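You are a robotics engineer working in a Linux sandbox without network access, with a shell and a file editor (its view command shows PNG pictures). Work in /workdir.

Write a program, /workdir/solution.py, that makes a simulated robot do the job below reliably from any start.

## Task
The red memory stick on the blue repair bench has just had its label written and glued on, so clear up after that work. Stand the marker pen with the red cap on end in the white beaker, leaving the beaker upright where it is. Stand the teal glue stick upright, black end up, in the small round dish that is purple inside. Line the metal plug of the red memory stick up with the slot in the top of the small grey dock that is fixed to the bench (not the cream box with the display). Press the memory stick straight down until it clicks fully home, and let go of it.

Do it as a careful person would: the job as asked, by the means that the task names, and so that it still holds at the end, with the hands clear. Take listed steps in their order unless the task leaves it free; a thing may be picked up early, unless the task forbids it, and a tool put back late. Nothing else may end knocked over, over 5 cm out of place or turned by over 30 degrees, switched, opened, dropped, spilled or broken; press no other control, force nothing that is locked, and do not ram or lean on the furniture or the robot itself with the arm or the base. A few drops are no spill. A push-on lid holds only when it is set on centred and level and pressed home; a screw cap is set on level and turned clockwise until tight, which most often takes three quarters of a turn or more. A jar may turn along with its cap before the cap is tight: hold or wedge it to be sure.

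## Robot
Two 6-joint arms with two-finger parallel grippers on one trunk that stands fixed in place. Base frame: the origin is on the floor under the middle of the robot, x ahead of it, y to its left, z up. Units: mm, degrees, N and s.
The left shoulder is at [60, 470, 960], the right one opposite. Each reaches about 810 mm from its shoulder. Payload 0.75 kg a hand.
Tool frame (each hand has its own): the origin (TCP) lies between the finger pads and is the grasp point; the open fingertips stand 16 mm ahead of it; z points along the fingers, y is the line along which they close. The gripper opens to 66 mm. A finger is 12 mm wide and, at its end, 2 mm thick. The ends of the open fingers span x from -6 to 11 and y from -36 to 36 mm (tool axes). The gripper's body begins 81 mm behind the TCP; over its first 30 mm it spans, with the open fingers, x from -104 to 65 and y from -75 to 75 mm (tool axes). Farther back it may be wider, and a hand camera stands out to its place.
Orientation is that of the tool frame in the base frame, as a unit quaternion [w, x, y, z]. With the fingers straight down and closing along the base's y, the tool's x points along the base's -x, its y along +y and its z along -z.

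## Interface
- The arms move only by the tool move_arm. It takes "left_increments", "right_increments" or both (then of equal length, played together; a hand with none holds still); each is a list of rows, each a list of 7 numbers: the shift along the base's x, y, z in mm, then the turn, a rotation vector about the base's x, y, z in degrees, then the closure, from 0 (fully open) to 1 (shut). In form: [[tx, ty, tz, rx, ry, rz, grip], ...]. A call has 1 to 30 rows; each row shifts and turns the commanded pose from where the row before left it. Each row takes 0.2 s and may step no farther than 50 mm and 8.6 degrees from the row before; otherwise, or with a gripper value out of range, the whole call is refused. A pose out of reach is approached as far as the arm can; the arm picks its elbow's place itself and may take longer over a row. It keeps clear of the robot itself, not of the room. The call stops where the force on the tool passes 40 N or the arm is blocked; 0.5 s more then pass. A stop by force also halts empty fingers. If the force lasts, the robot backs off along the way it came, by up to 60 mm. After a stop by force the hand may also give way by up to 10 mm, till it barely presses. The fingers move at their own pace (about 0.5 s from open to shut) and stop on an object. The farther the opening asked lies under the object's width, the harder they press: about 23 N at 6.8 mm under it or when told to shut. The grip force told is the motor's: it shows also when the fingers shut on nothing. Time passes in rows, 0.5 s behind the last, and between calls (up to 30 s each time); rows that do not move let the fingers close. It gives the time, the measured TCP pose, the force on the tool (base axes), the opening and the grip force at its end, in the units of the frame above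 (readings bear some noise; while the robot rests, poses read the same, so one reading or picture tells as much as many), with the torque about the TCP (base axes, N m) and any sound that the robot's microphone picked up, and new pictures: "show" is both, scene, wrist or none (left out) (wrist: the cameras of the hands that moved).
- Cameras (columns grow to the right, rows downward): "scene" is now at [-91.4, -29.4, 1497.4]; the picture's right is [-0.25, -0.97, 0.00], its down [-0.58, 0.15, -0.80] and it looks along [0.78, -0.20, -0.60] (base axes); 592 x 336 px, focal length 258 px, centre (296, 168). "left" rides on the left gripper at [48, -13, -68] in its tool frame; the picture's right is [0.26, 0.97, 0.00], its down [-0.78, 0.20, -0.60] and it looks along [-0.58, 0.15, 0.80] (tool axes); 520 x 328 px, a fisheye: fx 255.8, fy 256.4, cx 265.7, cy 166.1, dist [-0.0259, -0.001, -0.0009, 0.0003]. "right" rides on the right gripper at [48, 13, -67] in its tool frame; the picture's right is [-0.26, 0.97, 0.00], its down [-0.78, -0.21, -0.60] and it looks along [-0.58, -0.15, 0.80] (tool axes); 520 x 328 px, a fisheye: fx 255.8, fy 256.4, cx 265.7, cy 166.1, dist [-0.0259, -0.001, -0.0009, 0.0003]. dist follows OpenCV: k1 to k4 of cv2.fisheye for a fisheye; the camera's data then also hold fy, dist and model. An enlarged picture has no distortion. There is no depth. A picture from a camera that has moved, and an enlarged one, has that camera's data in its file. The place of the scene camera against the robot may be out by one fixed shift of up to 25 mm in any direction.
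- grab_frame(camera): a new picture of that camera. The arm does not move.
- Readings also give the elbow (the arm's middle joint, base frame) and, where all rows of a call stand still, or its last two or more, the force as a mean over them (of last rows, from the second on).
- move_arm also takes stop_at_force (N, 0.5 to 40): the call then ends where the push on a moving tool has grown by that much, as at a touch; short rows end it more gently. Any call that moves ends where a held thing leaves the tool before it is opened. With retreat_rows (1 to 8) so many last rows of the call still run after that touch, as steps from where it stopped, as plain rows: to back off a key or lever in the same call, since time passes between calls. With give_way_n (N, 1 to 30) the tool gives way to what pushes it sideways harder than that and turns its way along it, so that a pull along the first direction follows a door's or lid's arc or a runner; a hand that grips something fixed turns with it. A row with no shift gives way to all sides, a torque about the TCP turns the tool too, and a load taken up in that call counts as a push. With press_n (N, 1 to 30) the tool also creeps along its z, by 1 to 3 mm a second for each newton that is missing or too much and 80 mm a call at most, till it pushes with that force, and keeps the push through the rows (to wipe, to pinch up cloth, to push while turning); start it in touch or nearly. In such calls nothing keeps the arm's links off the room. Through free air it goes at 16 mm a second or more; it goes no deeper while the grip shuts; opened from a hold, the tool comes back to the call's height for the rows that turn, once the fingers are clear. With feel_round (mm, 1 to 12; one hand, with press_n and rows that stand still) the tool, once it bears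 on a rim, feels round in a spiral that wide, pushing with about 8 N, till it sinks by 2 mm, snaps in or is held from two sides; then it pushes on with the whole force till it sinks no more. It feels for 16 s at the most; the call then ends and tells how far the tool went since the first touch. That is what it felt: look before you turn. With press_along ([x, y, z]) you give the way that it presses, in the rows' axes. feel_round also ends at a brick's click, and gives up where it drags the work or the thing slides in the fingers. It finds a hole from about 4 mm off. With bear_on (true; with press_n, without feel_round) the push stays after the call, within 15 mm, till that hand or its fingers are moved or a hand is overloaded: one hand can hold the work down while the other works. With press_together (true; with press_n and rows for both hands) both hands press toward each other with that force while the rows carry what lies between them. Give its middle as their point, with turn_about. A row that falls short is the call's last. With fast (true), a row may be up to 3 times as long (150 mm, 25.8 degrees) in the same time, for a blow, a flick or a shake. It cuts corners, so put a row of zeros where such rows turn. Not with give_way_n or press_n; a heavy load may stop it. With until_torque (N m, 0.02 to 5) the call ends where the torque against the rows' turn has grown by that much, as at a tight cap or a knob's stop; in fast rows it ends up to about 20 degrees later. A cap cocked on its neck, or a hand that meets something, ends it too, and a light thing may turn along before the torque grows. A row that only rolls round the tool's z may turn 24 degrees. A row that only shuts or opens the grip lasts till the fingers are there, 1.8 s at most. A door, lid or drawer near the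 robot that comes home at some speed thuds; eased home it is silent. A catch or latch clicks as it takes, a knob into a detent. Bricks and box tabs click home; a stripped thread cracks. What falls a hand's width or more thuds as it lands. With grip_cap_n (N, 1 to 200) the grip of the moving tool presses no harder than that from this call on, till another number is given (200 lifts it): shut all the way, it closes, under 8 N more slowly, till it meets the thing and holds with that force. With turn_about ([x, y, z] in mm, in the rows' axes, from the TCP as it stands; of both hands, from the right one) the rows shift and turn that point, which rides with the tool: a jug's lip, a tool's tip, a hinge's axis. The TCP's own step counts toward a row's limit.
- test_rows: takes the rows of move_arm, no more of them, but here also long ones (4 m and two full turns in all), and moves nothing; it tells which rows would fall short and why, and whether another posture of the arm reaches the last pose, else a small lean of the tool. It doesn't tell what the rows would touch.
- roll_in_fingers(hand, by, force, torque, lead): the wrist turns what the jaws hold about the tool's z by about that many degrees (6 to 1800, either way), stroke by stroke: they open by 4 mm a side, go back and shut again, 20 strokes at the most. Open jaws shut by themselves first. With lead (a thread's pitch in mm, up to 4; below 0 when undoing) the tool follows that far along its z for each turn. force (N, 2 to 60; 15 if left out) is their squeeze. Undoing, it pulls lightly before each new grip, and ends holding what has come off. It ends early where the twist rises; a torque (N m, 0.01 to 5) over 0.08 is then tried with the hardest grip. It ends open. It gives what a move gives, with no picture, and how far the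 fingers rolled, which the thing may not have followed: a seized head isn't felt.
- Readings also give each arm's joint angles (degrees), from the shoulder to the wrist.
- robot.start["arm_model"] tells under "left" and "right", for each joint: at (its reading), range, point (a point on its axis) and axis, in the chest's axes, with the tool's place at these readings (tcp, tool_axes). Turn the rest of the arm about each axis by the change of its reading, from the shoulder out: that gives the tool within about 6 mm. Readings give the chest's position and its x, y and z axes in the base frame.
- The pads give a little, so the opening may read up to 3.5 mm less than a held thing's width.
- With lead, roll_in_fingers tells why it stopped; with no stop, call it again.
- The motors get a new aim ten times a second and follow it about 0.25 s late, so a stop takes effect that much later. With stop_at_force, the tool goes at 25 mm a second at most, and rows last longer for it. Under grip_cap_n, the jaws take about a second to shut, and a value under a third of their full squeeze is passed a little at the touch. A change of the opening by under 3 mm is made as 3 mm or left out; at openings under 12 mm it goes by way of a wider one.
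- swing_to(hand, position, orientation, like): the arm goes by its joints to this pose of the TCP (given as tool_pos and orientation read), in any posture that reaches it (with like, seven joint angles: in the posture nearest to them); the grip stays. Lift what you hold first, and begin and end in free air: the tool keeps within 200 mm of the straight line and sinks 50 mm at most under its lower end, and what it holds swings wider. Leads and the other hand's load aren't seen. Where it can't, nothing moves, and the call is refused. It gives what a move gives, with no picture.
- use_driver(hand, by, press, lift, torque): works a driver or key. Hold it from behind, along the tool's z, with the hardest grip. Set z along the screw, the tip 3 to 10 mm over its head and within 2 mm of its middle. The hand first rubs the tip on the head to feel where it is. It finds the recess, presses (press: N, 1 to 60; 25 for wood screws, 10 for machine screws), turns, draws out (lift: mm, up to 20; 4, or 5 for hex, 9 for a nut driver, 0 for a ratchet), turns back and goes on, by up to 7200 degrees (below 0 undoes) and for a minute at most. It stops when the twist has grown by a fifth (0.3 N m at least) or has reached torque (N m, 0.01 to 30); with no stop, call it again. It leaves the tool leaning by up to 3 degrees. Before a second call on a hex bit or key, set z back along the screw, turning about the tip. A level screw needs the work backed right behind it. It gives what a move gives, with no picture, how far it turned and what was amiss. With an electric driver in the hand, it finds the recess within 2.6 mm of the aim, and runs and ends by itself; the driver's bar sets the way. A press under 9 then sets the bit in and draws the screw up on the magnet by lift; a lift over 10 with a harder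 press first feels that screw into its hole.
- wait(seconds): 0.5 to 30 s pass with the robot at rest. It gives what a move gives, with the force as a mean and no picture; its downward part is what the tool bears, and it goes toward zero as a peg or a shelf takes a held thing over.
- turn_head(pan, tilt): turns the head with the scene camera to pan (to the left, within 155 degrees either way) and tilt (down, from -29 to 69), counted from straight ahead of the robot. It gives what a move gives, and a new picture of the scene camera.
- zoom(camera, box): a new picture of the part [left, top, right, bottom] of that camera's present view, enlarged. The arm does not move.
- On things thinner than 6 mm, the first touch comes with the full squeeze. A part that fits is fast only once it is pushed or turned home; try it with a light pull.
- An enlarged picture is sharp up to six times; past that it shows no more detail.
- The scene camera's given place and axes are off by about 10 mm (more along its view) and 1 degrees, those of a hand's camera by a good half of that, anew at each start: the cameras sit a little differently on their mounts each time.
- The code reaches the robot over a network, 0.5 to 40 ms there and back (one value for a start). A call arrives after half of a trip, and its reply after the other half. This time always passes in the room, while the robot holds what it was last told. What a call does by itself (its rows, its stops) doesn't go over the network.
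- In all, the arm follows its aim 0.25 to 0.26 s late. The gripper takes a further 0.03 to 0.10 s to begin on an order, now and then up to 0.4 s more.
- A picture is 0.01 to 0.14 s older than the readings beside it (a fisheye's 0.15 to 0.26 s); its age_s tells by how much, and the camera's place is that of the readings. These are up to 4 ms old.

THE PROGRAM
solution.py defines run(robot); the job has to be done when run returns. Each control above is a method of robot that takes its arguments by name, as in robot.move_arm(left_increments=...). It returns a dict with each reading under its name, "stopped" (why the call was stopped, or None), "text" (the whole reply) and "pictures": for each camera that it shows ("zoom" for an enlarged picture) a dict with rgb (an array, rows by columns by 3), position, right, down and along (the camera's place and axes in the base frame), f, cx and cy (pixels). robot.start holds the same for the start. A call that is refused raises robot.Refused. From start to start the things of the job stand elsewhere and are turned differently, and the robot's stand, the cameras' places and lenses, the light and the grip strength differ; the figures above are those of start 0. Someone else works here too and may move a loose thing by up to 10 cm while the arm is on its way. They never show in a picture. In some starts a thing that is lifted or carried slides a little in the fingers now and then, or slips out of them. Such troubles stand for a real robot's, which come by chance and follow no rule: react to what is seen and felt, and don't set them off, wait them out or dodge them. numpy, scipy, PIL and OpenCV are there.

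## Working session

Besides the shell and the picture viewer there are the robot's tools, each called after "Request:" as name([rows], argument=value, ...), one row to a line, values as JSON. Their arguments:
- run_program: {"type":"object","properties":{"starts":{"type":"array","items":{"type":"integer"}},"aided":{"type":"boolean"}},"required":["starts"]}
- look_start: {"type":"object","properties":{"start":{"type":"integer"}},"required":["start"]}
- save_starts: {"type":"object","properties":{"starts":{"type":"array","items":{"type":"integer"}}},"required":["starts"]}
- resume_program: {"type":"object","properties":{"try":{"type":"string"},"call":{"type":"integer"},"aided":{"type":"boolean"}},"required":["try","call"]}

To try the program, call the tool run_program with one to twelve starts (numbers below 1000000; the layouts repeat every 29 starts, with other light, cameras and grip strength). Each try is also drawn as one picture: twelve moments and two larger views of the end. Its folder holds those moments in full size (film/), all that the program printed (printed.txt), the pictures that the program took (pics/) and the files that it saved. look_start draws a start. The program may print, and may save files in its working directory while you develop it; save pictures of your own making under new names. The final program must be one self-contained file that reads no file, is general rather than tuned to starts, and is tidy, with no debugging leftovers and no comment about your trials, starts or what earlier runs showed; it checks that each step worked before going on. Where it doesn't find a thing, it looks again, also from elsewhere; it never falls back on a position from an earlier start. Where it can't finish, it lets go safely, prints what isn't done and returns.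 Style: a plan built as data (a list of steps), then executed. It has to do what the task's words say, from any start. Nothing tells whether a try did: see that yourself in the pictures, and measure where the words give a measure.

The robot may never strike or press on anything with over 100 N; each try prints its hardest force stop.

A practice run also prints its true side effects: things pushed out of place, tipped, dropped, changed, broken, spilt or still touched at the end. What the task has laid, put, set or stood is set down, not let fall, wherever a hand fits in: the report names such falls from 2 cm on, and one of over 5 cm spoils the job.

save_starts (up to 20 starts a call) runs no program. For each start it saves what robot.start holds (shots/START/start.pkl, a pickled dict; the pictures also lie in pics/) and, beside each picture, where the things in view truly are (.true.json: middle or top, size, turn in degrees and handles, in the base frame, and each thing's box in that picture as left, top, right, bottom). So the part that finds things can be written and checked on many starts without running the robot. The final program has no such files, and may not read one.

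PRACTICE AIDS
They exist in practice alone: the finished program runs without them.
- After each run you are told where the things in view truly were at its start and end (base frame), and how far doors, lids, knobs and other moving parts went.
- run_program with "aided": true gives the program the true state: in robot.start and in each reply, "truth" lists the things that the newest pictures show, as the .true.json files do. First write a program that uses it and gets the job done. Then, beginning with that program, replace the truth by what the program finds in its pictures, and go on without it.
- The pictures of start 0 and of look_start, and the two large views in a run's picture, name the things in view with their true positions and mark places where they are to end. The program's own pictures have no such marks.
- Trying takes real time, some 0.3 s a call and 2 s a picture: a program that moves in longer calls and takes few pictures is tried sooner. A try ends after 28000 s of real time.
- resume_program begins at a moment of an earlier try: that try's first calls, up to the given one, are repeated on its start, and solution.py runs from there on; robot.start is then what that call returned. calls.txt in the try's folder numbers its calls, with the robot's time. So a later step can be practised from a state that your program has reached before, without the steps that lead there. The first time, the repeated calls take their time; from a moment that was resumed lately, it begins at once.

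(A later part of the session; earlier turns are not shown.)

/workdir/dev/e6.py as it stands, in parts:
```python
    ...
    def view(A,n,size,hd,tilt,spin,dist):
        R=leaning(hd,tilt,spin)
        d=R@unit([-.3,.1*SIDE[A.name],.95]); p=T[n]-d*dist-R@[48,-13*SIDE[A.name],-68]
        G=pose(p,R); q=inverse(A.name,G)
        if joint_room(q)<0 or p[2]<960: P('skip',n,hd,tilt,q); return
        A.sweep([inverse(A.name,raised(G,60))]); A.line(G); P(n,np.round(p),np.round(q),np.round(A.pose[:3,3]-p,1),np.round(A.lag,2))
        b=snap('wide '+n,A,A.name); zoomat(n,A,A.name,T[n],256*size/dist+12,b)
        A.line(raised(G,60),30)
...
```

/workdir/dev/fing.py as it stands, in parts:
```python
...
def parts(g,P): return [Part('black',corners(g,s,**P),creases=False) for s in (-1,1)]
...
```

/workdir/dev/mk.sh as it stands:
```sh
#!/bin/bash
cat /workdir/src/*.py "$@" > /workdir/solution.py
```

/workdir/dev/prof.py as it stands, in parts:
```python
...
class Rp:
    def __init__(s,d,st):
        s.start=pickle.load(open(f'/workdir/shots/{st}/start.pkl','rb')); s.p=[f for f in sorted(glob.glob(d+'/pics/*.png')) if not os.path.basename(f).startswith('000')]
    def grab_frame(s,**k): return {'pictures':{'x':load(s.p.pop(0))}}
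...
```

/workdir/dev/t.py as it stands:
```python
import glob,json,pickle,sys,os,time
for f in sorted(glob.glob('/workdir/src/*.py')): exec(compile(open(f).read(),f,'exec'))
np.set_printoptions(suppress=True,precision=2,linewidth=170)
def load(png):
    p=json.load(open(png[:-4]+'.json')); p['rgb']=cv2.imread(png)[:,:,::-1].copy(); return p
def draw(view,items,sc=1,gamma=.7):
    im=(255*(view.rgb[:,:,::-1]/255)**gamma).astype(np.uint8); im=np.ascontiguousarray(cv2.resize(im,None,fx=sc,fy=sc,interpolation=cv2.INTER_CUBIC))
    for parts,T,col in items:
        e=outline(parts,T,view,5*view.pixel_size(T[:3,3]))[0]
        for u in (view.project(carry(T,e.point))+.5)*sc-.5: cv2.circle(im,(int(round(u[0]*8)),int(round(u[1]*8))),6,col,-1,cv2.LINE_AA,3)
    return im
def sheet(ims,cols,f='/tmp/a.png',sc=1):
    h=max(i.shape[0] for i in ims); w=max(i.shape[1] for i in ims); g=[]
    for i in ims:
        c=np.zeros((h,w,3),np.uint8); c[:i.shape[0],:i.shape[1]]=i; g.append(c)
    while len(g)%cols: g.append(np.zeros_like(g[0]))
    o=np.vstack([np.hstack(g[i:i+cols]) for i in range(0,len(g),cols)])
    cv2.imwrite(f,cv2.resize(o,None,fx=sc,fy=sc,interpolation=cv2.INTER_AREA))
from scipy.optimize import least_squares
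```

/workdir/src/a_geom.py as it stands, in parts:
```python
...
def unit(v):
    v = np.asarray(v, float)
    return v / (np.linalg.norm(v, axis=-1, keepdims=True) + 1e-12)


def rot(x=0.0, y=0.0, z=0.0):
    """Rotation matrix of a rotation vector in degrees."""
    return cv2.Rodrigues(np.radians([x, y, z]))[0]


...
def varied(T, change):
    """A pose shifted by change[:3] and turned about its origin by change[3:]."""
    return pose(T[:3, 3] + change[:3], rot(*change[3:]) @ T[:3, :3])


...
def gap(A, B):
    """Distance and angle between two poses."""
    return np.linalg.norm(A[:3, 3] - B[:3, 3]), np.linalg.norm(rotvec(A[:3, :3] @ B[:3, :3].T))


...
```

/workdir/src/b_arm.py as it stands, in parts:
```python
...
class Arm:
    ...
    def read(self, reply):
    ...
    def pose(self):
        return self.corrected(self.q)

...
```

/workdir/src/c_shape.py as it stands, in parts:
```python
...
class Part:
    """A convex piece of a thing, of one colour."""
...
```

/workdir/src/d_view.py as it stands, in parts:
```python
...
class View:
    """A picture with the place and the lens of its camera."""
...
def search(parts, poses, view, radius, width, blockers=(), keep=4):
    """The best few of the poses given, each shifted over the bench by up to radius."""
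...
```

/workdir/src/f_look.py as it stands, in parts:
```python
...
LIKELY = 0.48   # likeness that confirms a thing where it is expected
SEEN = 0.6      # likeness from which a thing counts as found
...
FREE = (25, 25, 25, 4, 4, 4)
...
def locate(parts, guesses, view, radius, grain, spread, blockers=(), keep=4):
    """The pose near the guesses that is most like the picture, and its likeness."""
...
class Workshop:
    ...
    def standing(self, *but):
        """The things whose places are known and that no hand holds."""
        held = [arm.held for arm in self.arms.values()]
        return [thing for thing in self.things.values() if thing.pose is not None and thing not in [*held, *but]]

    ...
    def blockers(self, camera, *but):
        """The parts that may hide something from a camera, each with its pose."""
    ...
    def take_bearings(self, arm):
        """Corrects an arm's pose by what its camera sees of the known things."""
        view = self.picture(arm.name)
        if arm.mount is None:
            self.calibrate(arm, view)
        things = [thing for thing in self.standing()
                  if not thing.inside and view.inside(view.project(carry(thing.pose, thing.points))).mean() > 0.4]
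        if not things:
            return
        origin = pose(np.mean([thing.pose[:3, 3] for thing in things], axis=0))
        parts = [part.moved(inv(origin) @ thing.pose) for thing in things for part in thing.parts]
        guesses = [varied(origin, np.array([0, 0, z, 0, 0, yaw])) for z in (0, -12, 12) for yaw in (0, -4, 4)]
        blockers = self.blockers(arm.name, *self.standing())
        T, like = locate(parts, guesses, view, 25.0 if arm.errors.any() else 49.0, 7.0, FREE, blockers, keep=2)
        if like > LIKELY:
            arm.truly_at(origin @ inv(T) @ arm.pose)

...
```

```bash
cd /workdir; cat > /tmp/w.py <<'E'
exec(open('/workdir/dev/t.py').read())
import re
fs=[]
for f in sorted(glob.glob('/workdir/runs/0[23][4-9]*/log.txt'))+sorted(glob.glob('/workdir/runs/030*/log.txt')):
    L=open(f).read().split('\n')
    for i,l in enumerate(L):
        if l.strip().startswith('take_bearings'):
            for j in (1,2):
                m=re.search(r'locate (v\d+)',L[i+j])
                if m:
                    p=os.path.dirname(f)+'/'+m[1]+'.pkl'
                    if os.path.exists(p): fs.append(p)
                    break
print(len(fs)); rng=np.random.default_rng(0)
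def mk(d):
    rgb=cv2.imdecode(d['png'],1)
    pic=dict(rgb=rgb,f=d['focal'][0],fy=d['focal'][1],cx=d['centre'][0]+.5,cy=d['centre'][1]+.5,dist=d['dist'],model='fisheye')
    return View(pic,d['camera'],np.float32([-.3,.06,4.7]))
for p in fs[::max(1,len(fs)//24)]:
    d=pickle.load(open(p,'rb')); view=mk(d); parts=[Part(*x) for x in d['parts']]; bl=[(Part(*x),B) for x,B in d['blockers']]
    if parts[0].colour=='teal' or not any(q.colour=='purple' for q in parts) or 1:
        true=d['T']; eye=view.eye
        # a wrong estimate: turned about the wrist by 9 degrees and shifted 25 mm
        piv=eye-130*view.camera[:3,2]; ax=unit(np.cross(view.camera[:3,2],rng.normal(size=3)))
        E=pose(25*unit(rng.normal(size=3)))@pose(piv)@pose(R=rot(*(8*ax)))@pose(-piv)
        origin=E@true; out=[]
        for radius,rise in((49.,12),(84.,30)):
            g=[varied(origin,np.array([0,0,z,0,0,y])) for z in(0,-rise,rise) for y in(0,-4,4)]
            t=time.process_time(); T,like=locate(parts,g,view,radius,7.,FREE,bl,keep=2)
            out.append('like %.2f err %.0f/%.1f %.1fs'%(like,*gap(T,true),time.process_time()-t))
        print(p[14:-4],len(parts),'%.2f'%d['like'],(origin-true)[:3,3].round(),' | '.join(out),flush=True)
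E
python3 /tmp/w.py
```

```text
99
024_start34/v054 4 0.84 [ 10. -63.  27.] like 0.84 err 0/0.3 0.6s | like 0.84 err 0/0.4 0.4s
024_start47/v018 12 0.74 [-17.  39.  -7.] like 0.75 err 0/0.0 1.8s | like 0.75 err 0/0.0 1.8s
025_start0/v093 11 0.75 [-76. -22. -45.] like 0.10 err 91/7.1 0.8s | like 0.76 err 0/0.0 1.8s
025_start0/v357 11 0.75 [49. 51. -4.] like 0.76 err 0/0.0 1.6s | like 0.76 err 0/0.0 1.8s
025_start12/v082 7 0.67 [ 22. -11.  12.] like 0.68 err 17/3.7 0.9s | like 0.67 err 17/4.8 0.7s
025_start15/v175 7 0.68 [-21.  -1.  18.] like 0.70 err 0/0.1 1.0s | like 0.60 err 8/10.0 1.0s
025_start2/v116 8 0.61 [ -9. -49.  39.] like 0.64 err 0/0.0 1.2s | like 0.64 err 0/0.0 1.4s
025_start3/v063 10 0.72 [32. 35. 28.] like 0.74 err 0/0.0 1.0s | like 0.74 err 0/0.0 1.4s
026_start10/v050 9 0.73 [-1. 44. 34.] like 0.75 err 0/0.0 1.2s | like 0.75 err 0/0.0 1.5s
026_start15/v053 11 0.56 [ 4. 24.  6.] like 0.59 err 0/0.0 1.5s | like 0.59 err 0/0.0 1.8s
026_start2/v128 11 0.74 [-16. -39.  33.] like 0.75 err 0/0.0 1.5s | like 0.75 err 0/0.0 1.8s
026_start26/v013 14 0.75 [ 8.  2. 58.] like 0.43 err 26/13.3 1.4s | like 0.53 err 27/4.8 2.0s
026_start26/v080 11 0.69 [ -6. -20.  65.] like 0.16 err 72/5.0 1.4s | like 0.72 err 0/0.0 1.7s
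026_start26/v150 8 0.66 [  4.  54. -22.] like 0.66 err 0/0.0 1.0s | like 0.66 err 0/0.0 1.2s
027_start66/v039 8 0.67 [-7. 45. 33.] like 0.71 err 0/0.0 1.0s | like 0.71 err 0/0.0 1.1s
027_start72/v045 8 0.70 [-43.  56.   8.] like 0.73 err 0/0.0 1.0s | like 0.72 err 0/0.0 1.0s
028_start8/v048 4 0.85 [  3. -28.  24.] like 0.86 err 0/0.1 0.5s | like 0.86 err 0/0.1 0.5s
029_start13/v050 14 0.67 [ 28. -61.  23.] like 0.67 err 0/0.0 1.8s | like 0.67 err 0/0.0 2.2s
029_start14/v028 13 0.69 [-43.   0.   7.] like 0.69 err 0/0.0 1.8s | like 0.69 err 0/0.1 1.9s
029_start6/v018 13 0.73 [23. 34. 68.] like 0.18 err 77/6.9 1.5s | like 0.41 err 24/7.6 1.6s
029_start9/v013 12 0.73 [-2. 45. -3.] like 0.73 err 0/0.0 1.6s | like 0.73 err 0/0.0 2.0s
029_start9/v096 9 0.69 [-47. -38. -31.] like 0.69 err 0/0.0 1.5s | like 0.69 err 0/0.0 1.7s
035_start2066/v023 14 0.71 [-4. 67. 26.] like 0.71 err 0/0.0 2.2s | like 0.71 err 0/0.0 2.1s
035_start2078/v047 8 0.67 [-11.  66.   8.] like 0.68 err 0/0.1 1.0s | like 0.68 err 0/0.1 1.0s
030_start83/v179 9 0.62 [-39.  -9. -17.] like 0.63 err 2/1.7 0.9s | like 0.63 err 2/1.9 1.3s
```

```bash
cd /workdir; python3 - <<'E'
p='src/f_look.py'; s=open(p).read()
old=s[s.index("        guesses = [varied(origin, np.array([0, 0, z, 0, 0, yaw]))"):s.index("        if like > LIKELY:\n            arm.truly_at")]
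new='''        blockers, found = self.blockers(arm.name, *self.standing()), []
        for radius, heights in ((25.0 if arm.errors.any() else 49.0, (0, -12, 12)), (84.0, (0, -25, 25, -50, 50))):
            guesses = [varied(origin, np.array([0, 0, z, 0, 0, yaw])) for z in heights for yaw in (0, -4, 4)]
            found.append(locate(parts, guesses, view, radius, 7.0, FREE, blockers, keep=2))
            T, like = max(found, key=lambda one: one[1])
            if like > SEEN:
                break
'''
open(p,'w').write(s.replace(old,new))
E
sed -n '/def take_bearings/,/def sight/p' src/f_look.py; sed -i 's/for radius,rise in((49.,12),(84.,30)):/for radius,hs in((49.,(0,-12,12)),(84.,(0,-25,25,-50,50))):/; s/for z in(0,-rise,rise)/for z in hs/; s/default_rng(0)/default_rng(1)/; s/rot(\*(8\*ax))/rot(*(11*ax))/' /tmp/w.py; python3 /tmp/w.py | awk '{print}' | cut -c1-140
```

```text
    def take_bearings(self, arm):
        """Corrects an arm's pose by what its camera sees of the known things."""
        view = self.picture(arm.name)
        if arm.mount is None:
            self.calibrate(arm, view)
        things = [thing for thing in self.standing()
                  if not thing.inside and view.inside(view.project(carry(thing.pose, thing.points))).mean() > 0.4]
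        if not things:
            return
        origin = pose(np.mean([thing.pose[:3, 3] for thing in things], axis=0))
        parts = [part.moved(inv(origin) @ thing.pose) for thing in things for part in thing.parts]
        blockers, found = self.blockers(arm.name, *self.standing()), []
        for radius, heights in ((25.0 if arm.errors.any() else 49.0, (0, -12, 12)), (84.0, (0, -25, 25, -50, 50))):
            guesses = [varied(origin, np.array([0, 0, z, 0, 0, yaw])) for z in heights for yaw in (0, -4, 4)]
            found.append(locate(parts, guesses, view, radius, 7.0, FREE, blockers, keep=2))
            T, like = max(found, key=lambda one: one[1])
            if like > SEEN:
                break
        if like > LIKELY:
            arm.truly_at(origin @ inv(T) @ arm.pose)

    def sight(self, arm, thing):
99
024_start34/v054 4 0.84 [-1. 71. -0.] like 0.00 err 73/8.8 0.6s | like 0.76 err 8/11.4 0.6s
024_start47/v018 12 0.74 [34. 46. 66.] like 0.24 err 94/10.8 1.4s | like 0.75 err 0/0.0 1.9s
025_start0/v093 11 0.75 [-58. -13. -57.] like 0.31 err 50/14.3 1.1s | like 0.76 err 0/0.0 2.1s
025_start0/v357 11 0.75 [-82. -29.  -7.] like 0.53 err 17/9.2 1.4s | like 0.76 err 0/0.0 2.2s
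025_start12/v082 7 0.67 [-67. -25.  19.] like 0.65 err 9/3.3 1.0s | like 0.69 err 17/4.0 1.1s
025_start15/v175 7 0.68 [ 74. -17.  21.] like 0.31 err 110/6.5 0.9s | like 0.59 err 5/10.9 1.1s
025_start2/v116 8 0.61 [-36. -70.  18.] like 0.34 err 24/4.1 1.2s | like 0.64 err 0/0.0 1.8s
025_start3/v063 10 0.72 [ -0. -52.  -8.] like 0.74 err 0/0.0 1.1s | like 0.74 err 0/0.0 1.9s
026_start10/v050 9 0.73 [10. 78. 17.] like 0.45 err 9/12.0 1.0s | like 0.75 err 0/0.0 1.7s
026_start15/v053 11 0.56 [ 12. -74.  31.] like 0.20 err 82/11.3 1.3s | like 0.59 err 0/0.0 1.9s
026_start2/v128 11 0.74 [-64.  63. -69.] like 0.04 err 112/12.8 0.9s | like 0.75 err 0/0.0 2.0s
026_start26/v013 14 0.75 [-27.  -0. -78.] like 0.12 err 78/11.3 1.5s | like 0.54 err 10/5.1 2.4s
026_start26/v080 11 0.69 [ 34.  66. -32.] like 0.72 err 0/0.0 1.6s | like 0.72 err 0/0.0 2.3s
026_start26/v150 8 0.66 [  7. -70.  56.] like 0.12 err 91/11.2 0.7s | like 0.66 err 0/0.0 1.3s
027_start66/v039 8 0.67 [-28.   9. -55.] like 0.17 err 62/12.2 1.2s | like 0.71 err 0/0.0 1.5s
027_start72/v045 8 0.70 [ 27. -55.  15.] like 0.73 err 0/0.0 0.9s | like 0.72 err 0/0.0 1.2s
028_start8/v048 4 0.85 [ 60. -37.  28.] like 0.00 err 76/11.4 0.5s | like 0.86 err 0/0.1 0.5s
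029_start13/v050 14 0.67 [16. 52. 50.] like 0.18 err 81/12.0 1.8s | like 0.67 err 0/0.0 2.5s
029_start14/v028 13 0.69 [ 70. -46.  13.] like 0.68 err 0/0.1 1.4s | like 0.69 err 0/0.1 2.7s
029_start6/v018 13 0.73 [ 29. -56. -51.] like 0.36 err 34/11.3 1.9s | like 0.73 err 0/0.0 2.7s
029_start9/v013 12 0.73 [-17.  47. -67.] like 0.09 err 88/10.9 1.3s | like 0.73 err 0/0.0 2.3s
029_start9/v096 9 0.69 [-48. -15. -44.] like 0.69 err 0/0.0 1.0s | like 0.69 err 0/0.0 2.0s
035_start2066/v023 14 0.71 [-53.  48. -51.] like 0.11 err 85/12.2 1.5s | like 0.71 err 0/0.0 2.5s
035_start2078/v047 8 0.67 [ 21. -60. -53.] like 0.35 err 27/9.7 0.9s | like 0.68 err 0/0.1 1.4s
030_start83/v179 9 0.62 [  2. -49.  23.] like 0.63 err 2/1.7 1.0s | like 0.63 err 1/1.8 1.4s
```

```bash
cd /workdir; dev/mk.sh; python3 -c "import ast;ast.parse(open('solution.py').read())"; awk 'length>120' solution.py | wc -l; grep -n "truth\|open(\|pickle\|print(" solution.py; md5sum solution.py
```

```text
0
1493:            print(f"Trouble: {trouble}")
1579:            print(f"Trouble: {trouble}")
1581:        print(f"{'Done' if state == DONE else 'Not done'}: {step.words}")
63f3f1af84491e70ce7e175a67c9dca9  solution.py
```

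Request:
run_program(starts=[100,101,102,103,104,105,106,107,108,109,110,111], aided=false)

```text
start 100: the program ran to its end; ended at 245 s after 146 calls; force stops 0; side effects: none; picture: runs/036_start100/film.png
truly, at the start (base frame, mm): marker pen middle [472.0, -45.0, 909.0], turned 154.0 degrees; rinsing beaker middle [635.0, -197.0, 960.0], turned -62.0 degrees; bed glue dauber middle [473.0, 73.0, 949.0], turned -80.0 degrees; glue dish middle [602.0, 78.0, 906.0], turned -145.0 degrees; memory stick dock middle [552.0, 127.0, 915.0], turned -135.0 degrees; first aid cabinet door middle [429.0, -642.0, 1530.0], turned to 0.0 degrees (shut 0.0, open 105.0)
truly, at the end (base frame, mm): marker pen middle [634.0, -201.0, 971.0], turned 21.0 degrees; rinsing beaker middle [635.0, -197.0, 960.0], turned -62.0 degrees; bed glue dauber middle [602.0, 78.0, 952.0], turned -50.0 degrees; glue dish middle [602.0, 78.0, 906.0], turned -145.0 degrees; memory stick dock middle [552.0, 127.0, 915.0], turned -135.0 degrees
truly, parts that move: first aid cabinet door turns from 0 (shut) to 105 (open) degrees: 0 at the start, 0 to 0 on the way, 0 at the end; writer file dial turns from 0 (shut) to 120 (open) degrees: 0 at the start, 0 to 0 on the way, 0 at the end; writer copy button slides from 0 (shut) to 3 (open) mm: -0 at the start, -0 to -0 on the way, -0 at the end; laptop power button slides from 0 (shut) to 2 (open) mm: -0 at the start, -0 to -0 on the way, -0 at the end
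Done: stand the marker pen in the beaker
Done: stand the glue stick in the dish
Done: press the memory stick into the dock

start 101: the program ran to its end; ended at 252 s after 156 calls; force stops 0; side effects: none; picture: runs/036_start101/film.png
truly, at the start (base frame, mm): marker pen middle [488.0, -64.0, 909.0], turned 135.0 degrees; rinsing beaker middle [623.0, -193.0, 960.0], turned 31.0 degrees; bed glue dauber middle [529.0, 174.0, 949.0], turned -158.0 degrees; glue dish middle [501.0, 35.0, 906.0], turned 158.0 degrees; memory stick dock middle [552.0, 127.0, 915.0], turned -135.0 degrees; first aid cabinet door middle [429.0, -642.0, 1530.0], turned to 0.0 degrees (shut 0.0, open 105.0)
truly, at the end (base frame, mm): marker pen middle [617.0, -194.0, 971.0], turned 79.0 degrees; rinsing beaker middle [623.0, -193.0, 960.0], turned 31.0 degrees; bed glue dauber middle [500.0, 37.0, 952.0], turned -173.0 degrees; glue dish middle [501.0, 35.0, 906.0], turned 158.0 degrees; memory stick dock middle [552.0, 127.0, 915.0], turned -135.0 degrees
truly, parts that move: first aid cabinet door turns from 0 (shut) to 105 (open) degrees: 0 at the start, 0 to 0 on the way, 0 at the end; writer file dial turns from 0 (shut) to 120 (open) degrees: 0 at the start, 0 to 0 on the way, 0 at the end; writer copy button slides from 0 (shut) to 3 (open) mm: -0 at the start, -0 to -0 on the way, -0 at the end; laptop power button slides from 0 (shut) to 2 (open) mm: -0 at the start, -0 to -0 on the way, -0 at the end
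Done: stand the marker pen in the beaker
Done: stand the glue stick in the dish
Done: press the memory stick into the dock

start 102: the program ran to its end; ended at 224 s after 140 calls; force stops 0; side effects: none; picture: runs/036_start102/film.png
truly, at the start (base frame, mm): marker pen middle [447.0, -58.0, 909.0], turned 133.0 degrees; rinsing beaker middle [651.0, -202.0, 960.0], turned -147.0 degrees; bed glue dauber middle [477.0, 94.0, 949.0], turned 64.0 degrees; glue dish middle [527.0, 37.0, 906.0], turned 24.0 degrees; memory stick dock middle [552.0, 127.0, 915.0], turned -135.0 degrees; first aid cabinet door middle [429.0, -642.0, 1530.0], turned to 0.0 degrees (shut 0.0, open 105.0)
truly, at the end (base frame, mm): marker pen middle [648.0, -202.0, 971.0], turned 42.0 degrees; rinsing beaker middle [651.0, -202.0, 960.0], turned -147.0 degrees; bed glue dauber middle [524.0, 39.0, 952.0], turned 61.0 degrees; glue dish middle [527.0, 37.0, 906.0], turned 24.0 degrees; memory stick dock middle [552.0, 127.0, 915.0], turned -135.0 degrees
truly, parts that move: first aid cabinet door turns from 0 (shut) to 105 (open) degrees: 0 at the start, 0 to 0 on the way, 0 at the end; writer copy button slides from 0 (shut) to 3 (open) mm: -0 at the start, -0 to -0 on the way, -0 at the end; writer file dial turns from 0 (shut) to 120 (open) degrees: 0 at the start, 0 to 0 on the way, 0 at the end; laptop power button slides from 0 (shut) to 2 (open) mm: -0 at the start, -0 to -0 on the way, -0 at the end
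Done: stand the marker pen in the beaker
Done: stand the glue stick in the dish
Done: press the memory stick into the dock

start 103: the program ran to its end; ended at 278 s after 168 calls; force stops 1, the hardest at 40 N; side effects: none; picture: runs/036_start103/film.png
truly, at the start (base frame, mm): marker pen middle [542.0, -122.0, 909.0], turned 95.0 degrees; rinsing beaker middle [661.0, -238.0, 960.0], turned 66.0 degrees; bed glue dauber middle [445.0, 98.0, 949.0], turned 94.0 degrees; glue dish middle [506.0, 18.0, 906.0], turned -171.0 degrees; memory stick dock middle [552.0, 127.0, 915.0], turned -135.0 degrees; memory stick middle [418.0, 50.0, 904.0], turned 135.0 degrees
truly, at the end (base frame, mm): marker pen middle [672.0, -228.0, 970.0], turned -139.0 degrees; rinsing beaker middle [661.0, -238.0, 960.0], turned 66.0 degrees; bed glue dauber middle [506.0, 18.0, 952.0], turned 79.0 degrees; glue dish middle [506.0, 18.0, 906.0], turned -171.0 degrees; memory stick dock middle [552.0, 127.0, 915.0], turned -135.0 degrees
truly, parts that move: writer file dial turns from 0 (shut) to 120 (open) degrees: 0 at the start, 0 to 0 on the way, 0 at the end; writer copy button slides from 0 (shut) to 3 (open) mm: -0 at the start, -0 to -0 on the way, -0 at the end; laptop power button slides from 0 (shut) to 2 (open) mm: -0 at the start, -0 to -0 on the way, -0 at the end
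Trouble: the right arm was stopped in row 3 (right hand): the force on the tool passed its limit at 40 N (the readings are from after the stop); the commanded pose is now the measured one
Done: stand the marker pen in the beaker
Done: stand the glue stick in the dish
Done: press the memory stick into the dock

start 104: the program ran to its end; ended at 213 s after 140 calls; force stops 0; side effects: none; picture: runs/036_start104/film.png
truly, at the start (base frame, mm): marker pen middle [482.0, -35.0, 909.0], turned -47.0 degrees; rinsing beaker middle [665.0, -215.0, 960.0], turned 136.0 degrees; bed glue dauber middle [576.0, 95.0, 949.0], turned -154.0 degrees; glue dish middle [511.0, 26.0, 906.0], turned -136.0 degrees; memory stick dock middle [552.0, 127.0, 915.0], turned -135.0 degrees; first aid cabinet door middle [429.0, -642.0, 1530.0], turned to 0.0 degrees (shut 0.0, open 105.0)
truly, at the end (base frame, mm): marker pen middle [661.0, -216.0, 971.0], turned -22.0 degrees; rinsing beaker middle [665.0, -215.0, 960.0], turned 136.0 degrees; bed glue dauber middle [510.0, 26.0, 952.0], turned -154.0 degrees; glue dish middle [511.0, 26.0, 906.0], turned -136.0 degrees; memory stick dock middle [552.0, 127.0, 915.0], turned -135.0 degrees
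truly, parts that move: first aid cabinet door turns from 0 (shut) to 105 (open) degrees: 0 at the start, 0 to 0 on the way, 0 at the end; writer file dial turns from 0 (shut) to 120 (open) degrees: 0 at the start, 0 to 0 on the way, 0 at the end; writer copy button slides from 0 (shut) to 3 (open) mm: -0 at the start, -0 to -0 on the way, -0 at the end; laptop power button slides from 0 (shut) to 2 (open) mm: -0 at the start, -0 to -0 on the way, -0 at the end
Done: stand the marker pen in the beaker
Done: stand the glue stick in the dish
Done: press the memory stick into the dock

start 105: the program ran to its end; ended at 220 s after 137 calls; force stops 0; side effects: none; picture: runs/036_start105/film.png
truly, at the start (base frame, mm): marker pen middle [466.0, -74.0, 909.0], turned -27.0 degrees; rinsing beaker middle [616.0, -194.0, 960.0], turned 157.0 degrees; bed glue dauber middle [488.0, 109.0, 949.0], turned -127.0 degrees; glue dish middle [585.0, 49.0, 906.0], turned 25.0 degrees; memory stick dock middle [552.0, 127.0, 915.0], turned -135.0 degrees
truly, at the end (base frame, mm): marker pen middle [614.0, -192.0, 971.0], turned 40.0 degrees; rinsing beaker middle [616.0, -194.0, 960.0], turned 157.0 degrees; bed glue dauber middle [583.0, 50.0, 952.0], turned 174.0 degrees; glue dish middle [585.0, 49.0, 906.0], turned 25.0 degrees; memory stick dock middle [552.0, 127.0, 915.0], turned -135.0 degrees
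truly, parts that move: writer file dial turns from 0 (shut) to 120 (open) degrees: 0 at the start, 0 to 0 on the way, 0 at the end; writer copy button slides from 0 (shut) to 3 (open) mm: -0 at the start, -0 to -0 on the way, -0 at the end; laptop power button slides from 0 (shut) to 2 (open) mm: -0 at the start, -0 to -0 on the way, -0 at the end
Done: stand the marker pen in the beaker
Done: stand the glue stick in the dish
Done: press the memory stick into the dock

start 106: the program ran to its end; ended at 285 s after 169 calls; force stops 0; side effects: none; picture: runs/036_start106/film.png
truly, at the start (base frame, mm): marker pen middle [505.0, -124.0, 909.0], turned -58.0 degrees; rinsing beaker middle [637.0, -204.0, 960.0], turned 58.0 degrees; bed glue dauber middle [450.0, 129.0, 949.0], turned 7.0 degrees; glue dish middle [510.0, 64.0, 908.0], turned 67.0 degrees; memory stick dock middle [552.0, 127.0, 915.0], turned -135.0 degrees; first aid cabinet door middle [429.0, -642.0, 1530.0], turned to 0.0 degrees (shut 0.0, open 105.0)
truly, at the end (base frame, mm): marker pen middle [634.0, -205.0, 971.0], turned 13.0 degrees; rinsing beaker middle [637.0, -204.0, 960.0], turned 58.0 degrees; bed glue dauber middle [510.0, 62.0, 953.0], turned 7.0 degrees; glue dish middle [510.0, 64.0, 908.0], turned 67.0 degrees; memory stick dock middle [552.0, 127.0, 915.0], turned -135.0 degrees
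truly, parts that move: first aid cabinet door turns from 0 (shut) to 105 (open) degrees: 0 at the start, 0 to 0 on the way, 0 at the end; writer file dial turns from 0 (shut) to 120 (open) degrees: 0 at the start, 0 to 0 on the way, 0 at the end; writer copy button slides from 0 (shut) to 3 (open) mm: -0 at the start, -0 to -0 on the way, -0 at the end; laptop power button slides from 0 (shut) to 2 (open) mm: -0 at the start, -0 to -0 on the way, -0 at the end
Done: stand the marker pen in the beaker
Done: stand the glue stick in the dish
Done: press the memory stick into the dock

start 107: the program ran to its end; ended at 218 s after 137 calls; force stops 0; side effects: none; picture: runs/036_start107/film.png
truly, at the start (base frame, mm): marker pen middle [529.0, -129.0, 909.0], turned 132.0 degrees; rinsing beaker middle [685.0, -231.0, 960.0], turned 123.0 degrees; bed glue dauber middle [518.0, 171.0, 949.0], turned -52.0 degrees; glue dish middle [550.0, 47.0, 906.0], turned 170.0 degrees; memory stick dock middle [552.0, 127.0, 915.0], turned -135.0 degrees
truly, at the end (base frame, mm): marker pen middle [686.0, -233.0, 971.0], turned 19.0 degrees; rinsing beaker middle [685.0, -231.0, 960.0], turned 123.0 degrees; bed glue dauber middle [550.0, 48.0, 952.0], turned -67.0 degrees; glue dish middle [550.0, 47.0, 906.0], turned 170.0 degrees; memory stick dock middle [552.0, 127.0, 915.0], turned -135.0 degrees
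truly, parts that move: writer copy button slides from 0 (shut) to 3 (open) mm: -0 at the start, -0 to -0 on the way, -0 at the end; writer file dial turns from 0 (shut) to 120 (open) degrees: 0 at the start, 0 to 0 on the way, 0 at the end; laptop power button slides from 0 (shut) to 2 (open) mm: -0 at the start, -0 to -0 on the way, -0 at the end
Done: stand the marker pen in the beaker
Done: stand the glue stick in the dish
Done: press the memory stick into the dock

start 108: the program ran to its end; ended at 330 s after 248 calls; force stops 0; side effects: none; picture: runs/036_start108/film.png
truly, at the start (base frame, mm): marker pen middle [530.0, -16.0, 909.0], turned -57.0 degrees; rinsing beaker middle [657.0, -159.0, 960.0], turned 164.0 degrees; bed glue dauber middle [536.0, 163.0, 949.0], turned -80.0 degrees; glue dish middle [610.0, 74.0, 906.0], turned -179.0 degrees; memory stick dock middle [587.0, 163.0, 915.0], turned -135.0 degrees; memory stick middle [453.0, 85.0, 904.0], turned 135.0 degrees
truly, at the end (base frame, mm): marker pen middle [641.0, -169.0, 971.0], turned 37.0 degrees; rinsing beaker middle [657.0, -159.0, 960.0], turned 164.0 degrees; bed glue dauber middle [607.0, 74.0, 952.0], turned -94.0 degrees; glue dish middle [610.0, 74.0, 906.0], turned -179.0 degrees; memory stick dock middle [587.0, 163.0, 915.0], turned -135.0 degrees; memory stick middle [587.0, 163.0, 946.0], turned 43.0 degrees; timing belt middle [742.0, 332.0, 903.0], turned -133.0 degrees
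truly, parts that move: writer file dial turns from 0 (shut) to 120 (open) degrees: 0 at the start, 0 to 0 on the way, 0 at the end; writer copy button slides from 0 (shut) to 3 (open) mm: -0 at the start, -0 to -0 on the way, -0 at the end; laptop power button slides from 0 (shut) to 2 (open) mm: -0 at the start, -0 to -0 on the way, -0 at the end
Done: stand the marker pen in the beaker
Done: stand the glue stick in the dish
Done: press the memory stick into the dock

start 109: the program ran to its end; ended at 241 s after 170 calls; force stops 0; side effects: none; picture: runs/036_start109/film.png
truly, at the start (base frame, mm): marker pen middle [330.0, 84.0, 909.0], turned 106.0 degrees; rinsing beaker middle [493.0, -63.0, 960.0], turned -116.0 degrees; bed glue dauber middle [235.0, 211.0, 949.0], turned -179.0 degrees; glue dish middle [466.0, 234.0, 906.0], turned -112.0 degrees; memory stick dock middle [410.0, 269.0, 915.0], turned -135.0 degrees; memory stick middle [276.0, 191.0, 904.0], turned 135.0 degrees; writer copy button middle [511.0, 151.0, 944.0], slid to -0.0 (shut 0.0, open 3.0); writer file dial middle [555.0, 194.0, 950.0], turned to 0.0 degrees (shut 0.0, open 120.0)
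truly, at the end (base frame, mm): marker pen middle [489.0, -65.0, 971.0], turned 69.0 degrees; rinsing beaker middle [493.0, -63.0, 960.0], turned -116.0 degrees; bed glue dauber middle [464.0, 234.0, 952.0], turned -157.0 degrees; glue dish middle [466.0, 234.0, 906.0], turned -112.0 degrees; memory stick dock middle [410.0, 269.0, 915.0], turned -135.0 degrees; memory stick middle [410.0, 269.0, 946.0], turned 44.0 degrees; writer file dial middle [555.0, 194.0, 950.0], turned to 0.0 degrees (shut 0.0, open 120.0); writer copy button middle [511.0, 151.0, 944.0], slid to -0.0 (shut 0.0, open 3.0); timing belt middle [566.0, 438.0, 903.0], turned -133.0 degrees
truly, parts that move: writer copy button slides from 0 (shut) to 3 (open) mm: -0 at the start, -0 to -0 on the way, -0 at the end; writer file dial turns from 0 (shut) to 120 (open) degrees: 0 at the start, 0 to 0 on the way, 0 at the end; laptop power button slides from 0 (shut) to 2 (open) mm: -0 at the start, -0 to -0 on the way, -0 at the end; first aid cabinet door turns from 0 (shut) to 105 (open) degrees: 0 at the start, 0 to 0 on the way, 0 at the end
Done: stand the marker pen in the beaker
Done: stand the glue stick in the dish
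Done: press the memory stick into the dock

start 110: the program ran to its end; ended at 344 s after 318 calls; force stops 0; side effects: none; picture: runs/036_start110/film.png
truly, at the start (base frame, mm): marker pen middle [496.0, -48.0, 909.0], turned 158.0 degrees; rinsing beaker middle [641.0, -200.0, 960.0], turned -11.0 degrees; bed glue dauber middle [513.0, 137.0, 949.0], turned -40.0 degrees; glue dish middle [569.0, 33.0, 906.0], turned -67.0 degrees; memory stick dock middle [552.0, 127.0, 915.0], turned -135.0 degrees; first aid cabinet door middle [429.0, -642.0, 1530.0], turned to 0.0 degrees (shut 0.0, open 105.0)
truly, at the end (base frame, mm): marker pen middle [639.0, -200.0, 971.0], turned 10.0 degrees; rinsing beaker middle [641.0, -200.0, 960.0], turned -11.0 degrees; bed glue dauber middle [567.0, 35.0, 952.0], turned -82.0 degrees; glue dish middle [569.0, 33.0, 906.0], turned -67.0 degrees; memory stick dock middle [552.0, 127.0, 915.0], turned -135.0 degrees
truly, parts that move: first aid cabinet door turns from 0 (shut) to 105 (open) degrees: 0 at the start, 0 to 0 on the way, 0 at the end; writer copy button slides from 0 (shut) to 3 (open) mm: -0 at the start, -0 to -0 on the way, -0 at the end; writer file dial turns from 0 (shut) to 120 (open) degrees: 0 at the start, 0 to 0 on the way, 0 at the end; laptop power button slides from 0 (shut) to 2 (open) mm: -0 at the start, -0 to -0 on the way, -0 at the end
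Done: stand the marker pen in the beaker
Done: stand the glue stick in the dish
Done: press the memory stick into the dock

start 111: the program ran to its end; ended at 207 s after 136 calls; force stops 0; side effects: none; picture: runs/036_start111/film.png
truly, at the start (base frame, mm): marker pen middle [488.0, -74.0, 909.0], turned -51.0 degrees; rinsing beaker middle [603.0, -165.0, 960.0], turned -11.0 degrees; bed glue dauber middle [473.0, 100.0, 949.0], turned -49.0 degrees; glue dish middle [614.0, 69.0, 906.0], turned 169.0 degrees; memory stick dock middle [552.0, 127.0, 915.0], turned -135.0 degrees; memory stick middle [418.0, 50.0, 904.0], turned 135.0 degrees
truly, at the end (base frame, mm): marker pen middle [605.0, -150.0, 971.0], turned -107.0 degrees; rinsing beaker middle [603.0, -164.0, 960.0], turned -11.0 degrees; bed glue dauber middle [612.0, 69.0, 952.0], turned -79.0 degrees; glue dish middle [614.0, 69.0, 906.0], turned 169.0 degrees; memory stick dock middle [552.0, 127.0, 915.0], turned -135.0 degrees; memory stick middle [552.0, 127.0, 946.0], turned 44.0 degrees; timing belt middle [707.0, 297.0, 903.0], turned -133.0 degrees
truly, parts that move: writer file dial turns from 0 (shut) to 120 (open) degrees: 0 at the start, 0 to 0 on the way, 0 at the end; writer copy button slides from 0 (shut) to 3 (open) mm: -0 at the start, -0 to -0 on the way, -0 at the end; laptop power button slides from 0 (shut) to 2 (open) mm: -0 at the start, -0 to -0 on the way, -0 at the end
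Done: stand the marker pen in the beaker
Done: stand the glue stick in the dish
Done: press the memory stick into the dock
```

```bash
cd /workdir; ls runs/036_start103 runs/036_start103/film; ls runs/036_start103/pics | tail -8; head -5 runs/036_start103/calls.txt | cut -c1-250; grep -n -i "stop\|snap\|click\|thud" runs/036_start103/calls.txt | cut -c1-260; cat > dev/ends.py <<'E'
import sys,glob,cv2,json,numpy as np
exec(open('/workdir/dev/t.py').read())
ims=[]
for d in sorted(glob.glob(f'/workdir/runs/{sys.argv[1]}_*'),key=lambda d:int(d.split('start')[-1])):
    fs=sorted(glob.glob(d+'/pics/*.png'))
    im=cv2.imread(fs[-1]); im=cv2.resize(im,(444,int(444*im.shape[0]/im.shape[1])),interpolation=cv2.INTER_AREA)
    cv2.putText(im,d.split('_')[-1],(4,16),0,.6,(0,255,255),2); ims.append(im)
sheet(ims,4)
E
python3 dev/ends.py 036
```

```text
runs/036_start103:
calls.txt
film
film.png
pics
printed.txt
solution.py

runs/036_start103/film:
00_0s.png
01_8s.png
02_31s.png
03_57s.png
04_78s.png
05_101s.png
06_129s.png
07_151s.png
08_179s.png
09_207s.png
10_245s.png
11_278s.png
190_zoom.json
190_zoom.png
191_zoom.json
191_zoom.png
192_zoom.json
192_zoom.png
193_zoom.json
193_zoom.png
1 2.3 s move_arm
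2 6.1 s move_arm
3 6.1 s grab_frame
4 7.2 s zoom
5 7.9 s grab_frame
```

View /tmp/a.png

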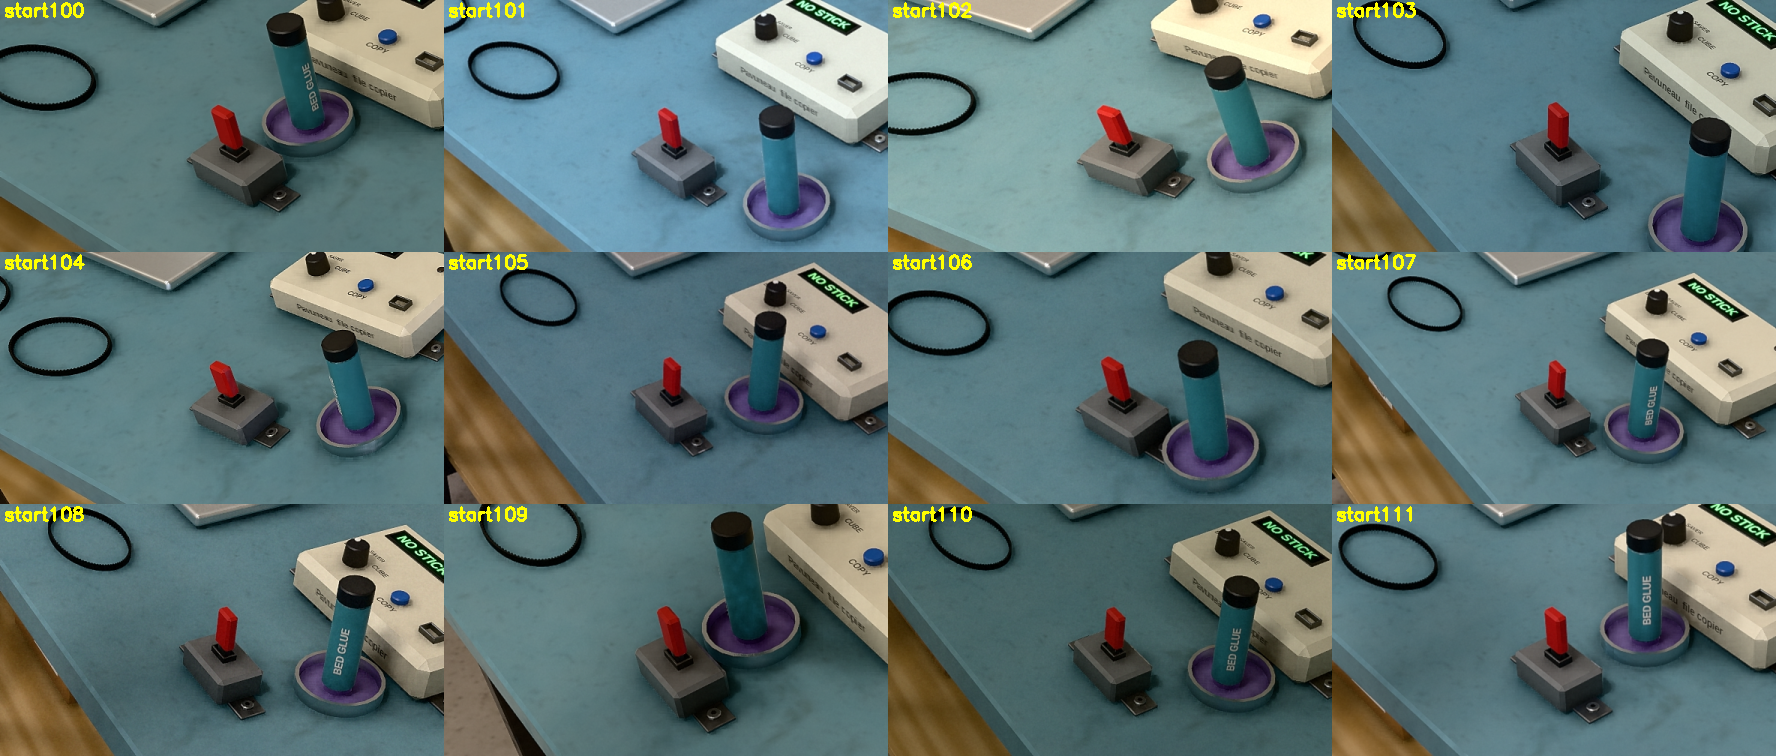

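View /workdir/runs/036_start103/film.png

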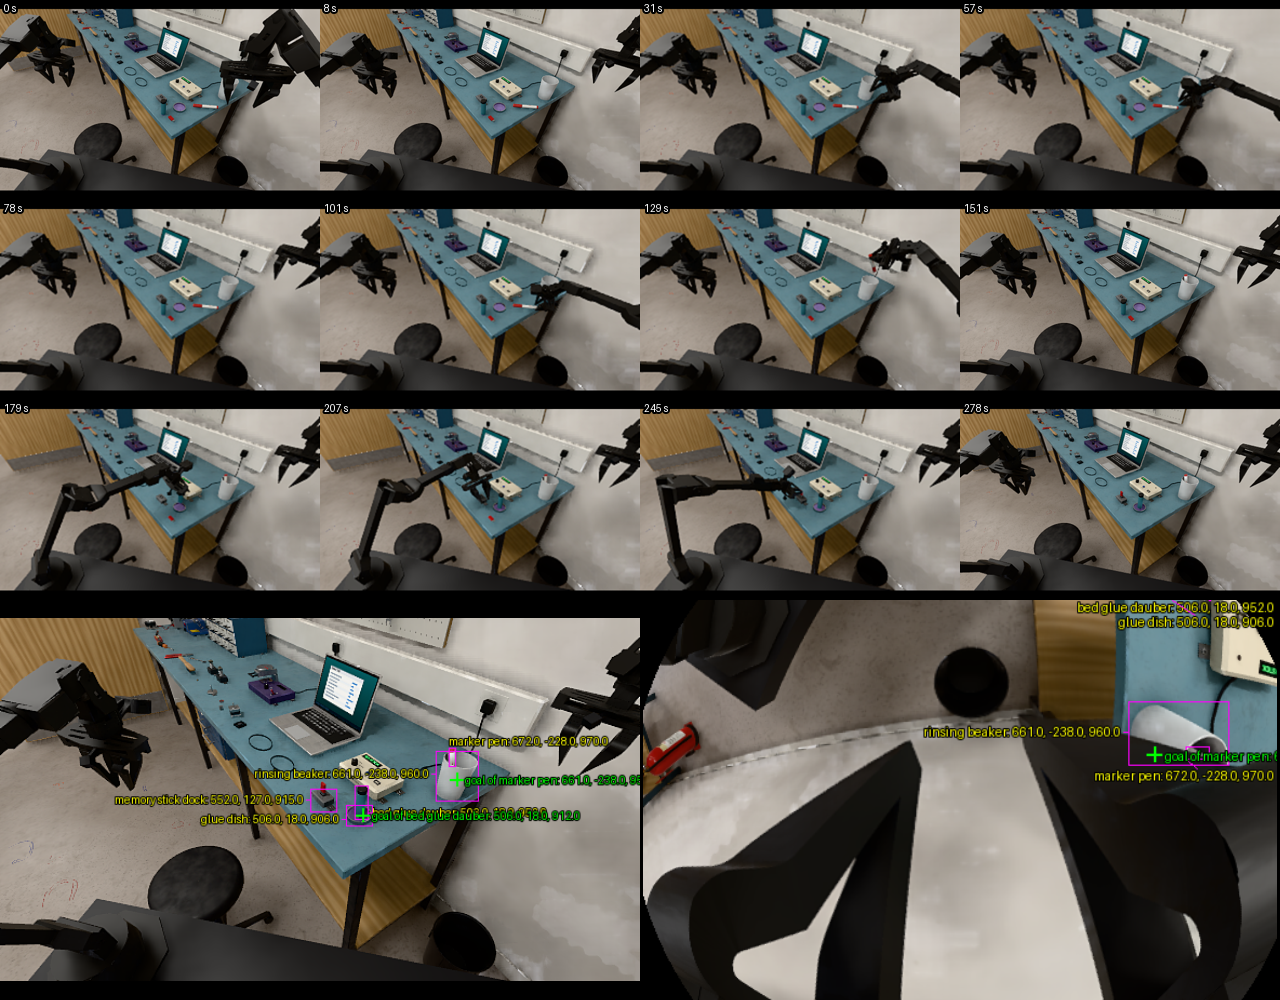

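```bash
cd /workdir; sed -n 14,75p runs/036_start103/calls.txt | awk '{printf "%s:%s:%s ",$1,$2,$4}'; echo; ls runs/036_start103/pics/*.png | sed -n 14,60p | xargs -n1 basename | tr '\n' ' '
```

```text
14:14.3:zoom 15:15.5:zoom 16:16.2:zoom 17:17.1:zoom 18:17.7:grab_frame 19:31.0:move_arm 20:31.0:grab_frame 21:34.2:zoom 22:34.8:zoom 23:35.4:zoom 24:44.3:move_arm 25:45.8:move_arm 26:45.8:zoom 27:48.1:move_arm 28:49.2:move_arm 29:49.2:zoom 30:51.2:move_arm 31:52.3:move_arm 32:53.4:move_arm 33:54.9:move_arm 34:56.7:move_arm 35:63.0:move_arm 36:63.0:zoom 37:63.7:zoom 38:63.8:zoom 39:64.5:zoom 40:65.2:zoom 41:65.5:zoom 42:66.3:zoom 43:67.0:zoom 44:67.3:zoom 45:67.9:grab_frame 46:77.5:move_arm 47:83.0:move_arm 48:83.0:grab_frame 49:84.6:zoom 50:85.2:zoom 51:85.8:zoom 52:95.3:move_arm 53:96.8:move_arm 54:96.8:zoom 55:99.0:move_arm 56:99.0:zoom 57:101.0:move_arm 58:102.3:move_arm 59:103.4:move_arm 60:104.5:move_arm 61:105.9:move_arm 62:107.6:move_arm 63:107.6:zoom 64:128.9:move_arm 65:131.1:move_arm 66:131.1:zoom 67:132.6:zoom 68:134.1:move_arm 69:135.2:move_arm 70:138.6:move_arm 71:139.7:move_arm 72:141.0:move_arm 73:143.0:move_arm 74:147.4:move_arm 75:147.4:zoom 
014_zoom.png 016_zoom.png 017_zoom.png 018_zoom.png 019_zoom.png 020_scene.png 023_right.png 024_zoom.png 025_zoom.png 026_zoom.png 030_zoom.png 033_zoom.png 043_zoom.png 044_zoom.png 045_zoom.png 046_zoom.png 047_zoom.png 048_zoom.png 049_zoom.png 050_zoom.png 051_zoom.png 052_scene.png 057_right.png 058_zoom.png 059_zoom.png 060_zoom.png 064_zoom.png 066_zoom.png 075_zoom.png 079_zoom.png 080_zoom.png 090_zoom.png 091_zoom.png 092_zoom.png 093_zoom.png 094_zoom.png 095_zoom.png 096_zoom.png 097_zoom.png 098_scene.png 100_left.png 101_zoom.png 102_zoom.png 106_zoom.png 108_zoom.png 116_zoom.png 119_zoom.png 
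```

```bash
cd /workdir; cp solution.py /tmp/final_036.py; dev/mk.sh dev/dbg.py
```

```text
(no output)
```

Request:
run_program(starts=[103,110], aided=true)

```text
start 103: the program ran to its end; ended at 212 s after 135 calls; force stops 0; side effects: none; picture: runs/037_start103/film.png
truly, at the start (base frame, mm): marker pen middle [542.0, -122.0, 909.0], turned 95.0 degrees; rinsing beaker middle [661.0, -238.0, 960.0], turned 66.0 degrees; bed glue dauber middle [445.0, 98.0, 949.0], turned 94.0 degrees; glue dish middle [506.0, 18.0, 906.0], turned -171.0 degrees; memory stick dock middle [552.0, 127.0, 915.0], turned -135.0 degrees; memory stick middle [418.0, 50.0, 904.0], turned 135.0 degrees
truly, at the end (base frame, mm): marker pen middle [661.0, -236.0, 971.0], turned 26.0 degrees; rinsing beaker middle [661.0, -238.0, 960.0], turned 66.0 degrees; bed glue dauber middle [506.0, 19.0, 952.0], turned 94.0 degrees; glue dish middle [506.0, 18.0, 906.0], turned -171.0 degrees; memory stick dock middle [552.0, 127.0, 915.0], turned -135.0 degrees
truly, parts that move: writer file dial turns from 0 (shut) to 120 (open) degrees: 0 at the start, 0 to 0 on the way, 0 at the end; writer copy button slides from 0 (shut) to 3 (open) mm: -0 at the start, -0 to -0 on the way, -0 at the end; laptop power button slides from 0 (shut) to 2 (open) mm: -0 at the start, -0 to -0 on the way, -0 at the end
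Done: stand the marker pen in the beaker
Done: stand the glue stick in the dish
Done: press the memory stick into the dock

start 110: the program ran to its end; ended at 367 s after 344 calls; force stops 0; side effects: none; picture: runs/037_start110/film.png
truly, at the start (base frame, mm): marker pen middle [496.0, -48.0, 909.0], turned 158.0 degrees; rinsing beaker middle [641.0, -200.0, 960.0], turned -11.0 degrees; bed glue dauber middle [513.0, 137.0, 949.0], turned -40.0 degrees; glue dish middle [569.0, 33.0, 906.0], turned -67.0 degrees; memory stick dock middle [552.0, 127.0, 915.0], turned -135.0 degrees; first aid cabinet door middle [429.0, -642.0, 1530.0], turned to 0.0 degrees (shut 0.0, open 105.0)
truly, at the end (base frame, mm): marker pen middle [640.0, -202.0, 971.0], turned 10.0 degrees; rinsing beaker middle [641.0, -200.0, 960.0], turned -11.0 degrees; bed glue dauber middle [571.0, 31.0, 952.0], turned -84.0 degrees; glue dish middle [569.0, 33.0, 906.0], turned -67.0 degrees; memory stick dock middle [552.0, 127.0, 915.0], turned -135.0 degrees
truly, parts that move: first aid cabinet door turns from 0 (shut) to 105 (open) degrees: 0 at the start, 0 to 0 on the way, 0 at the end; writer copy button slides from 0 (shut) to 3 (open) mm: -0 at the start, -0 to -0 on the way, -0 at the end; writer file dial turns from 0 (shut) to 120 (open) degrees: 0 at the start, 0 to 0 on the way, 0 at the end; laptop power button slides from 0 (shut) to 2 (open) mm: -0 at the start, -0 to -0 on the way, -0 at the end
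Done: stand the marker pen in the beaker
Done: stand the glue stick in the dish
Done: press the memory stick into the dock
```

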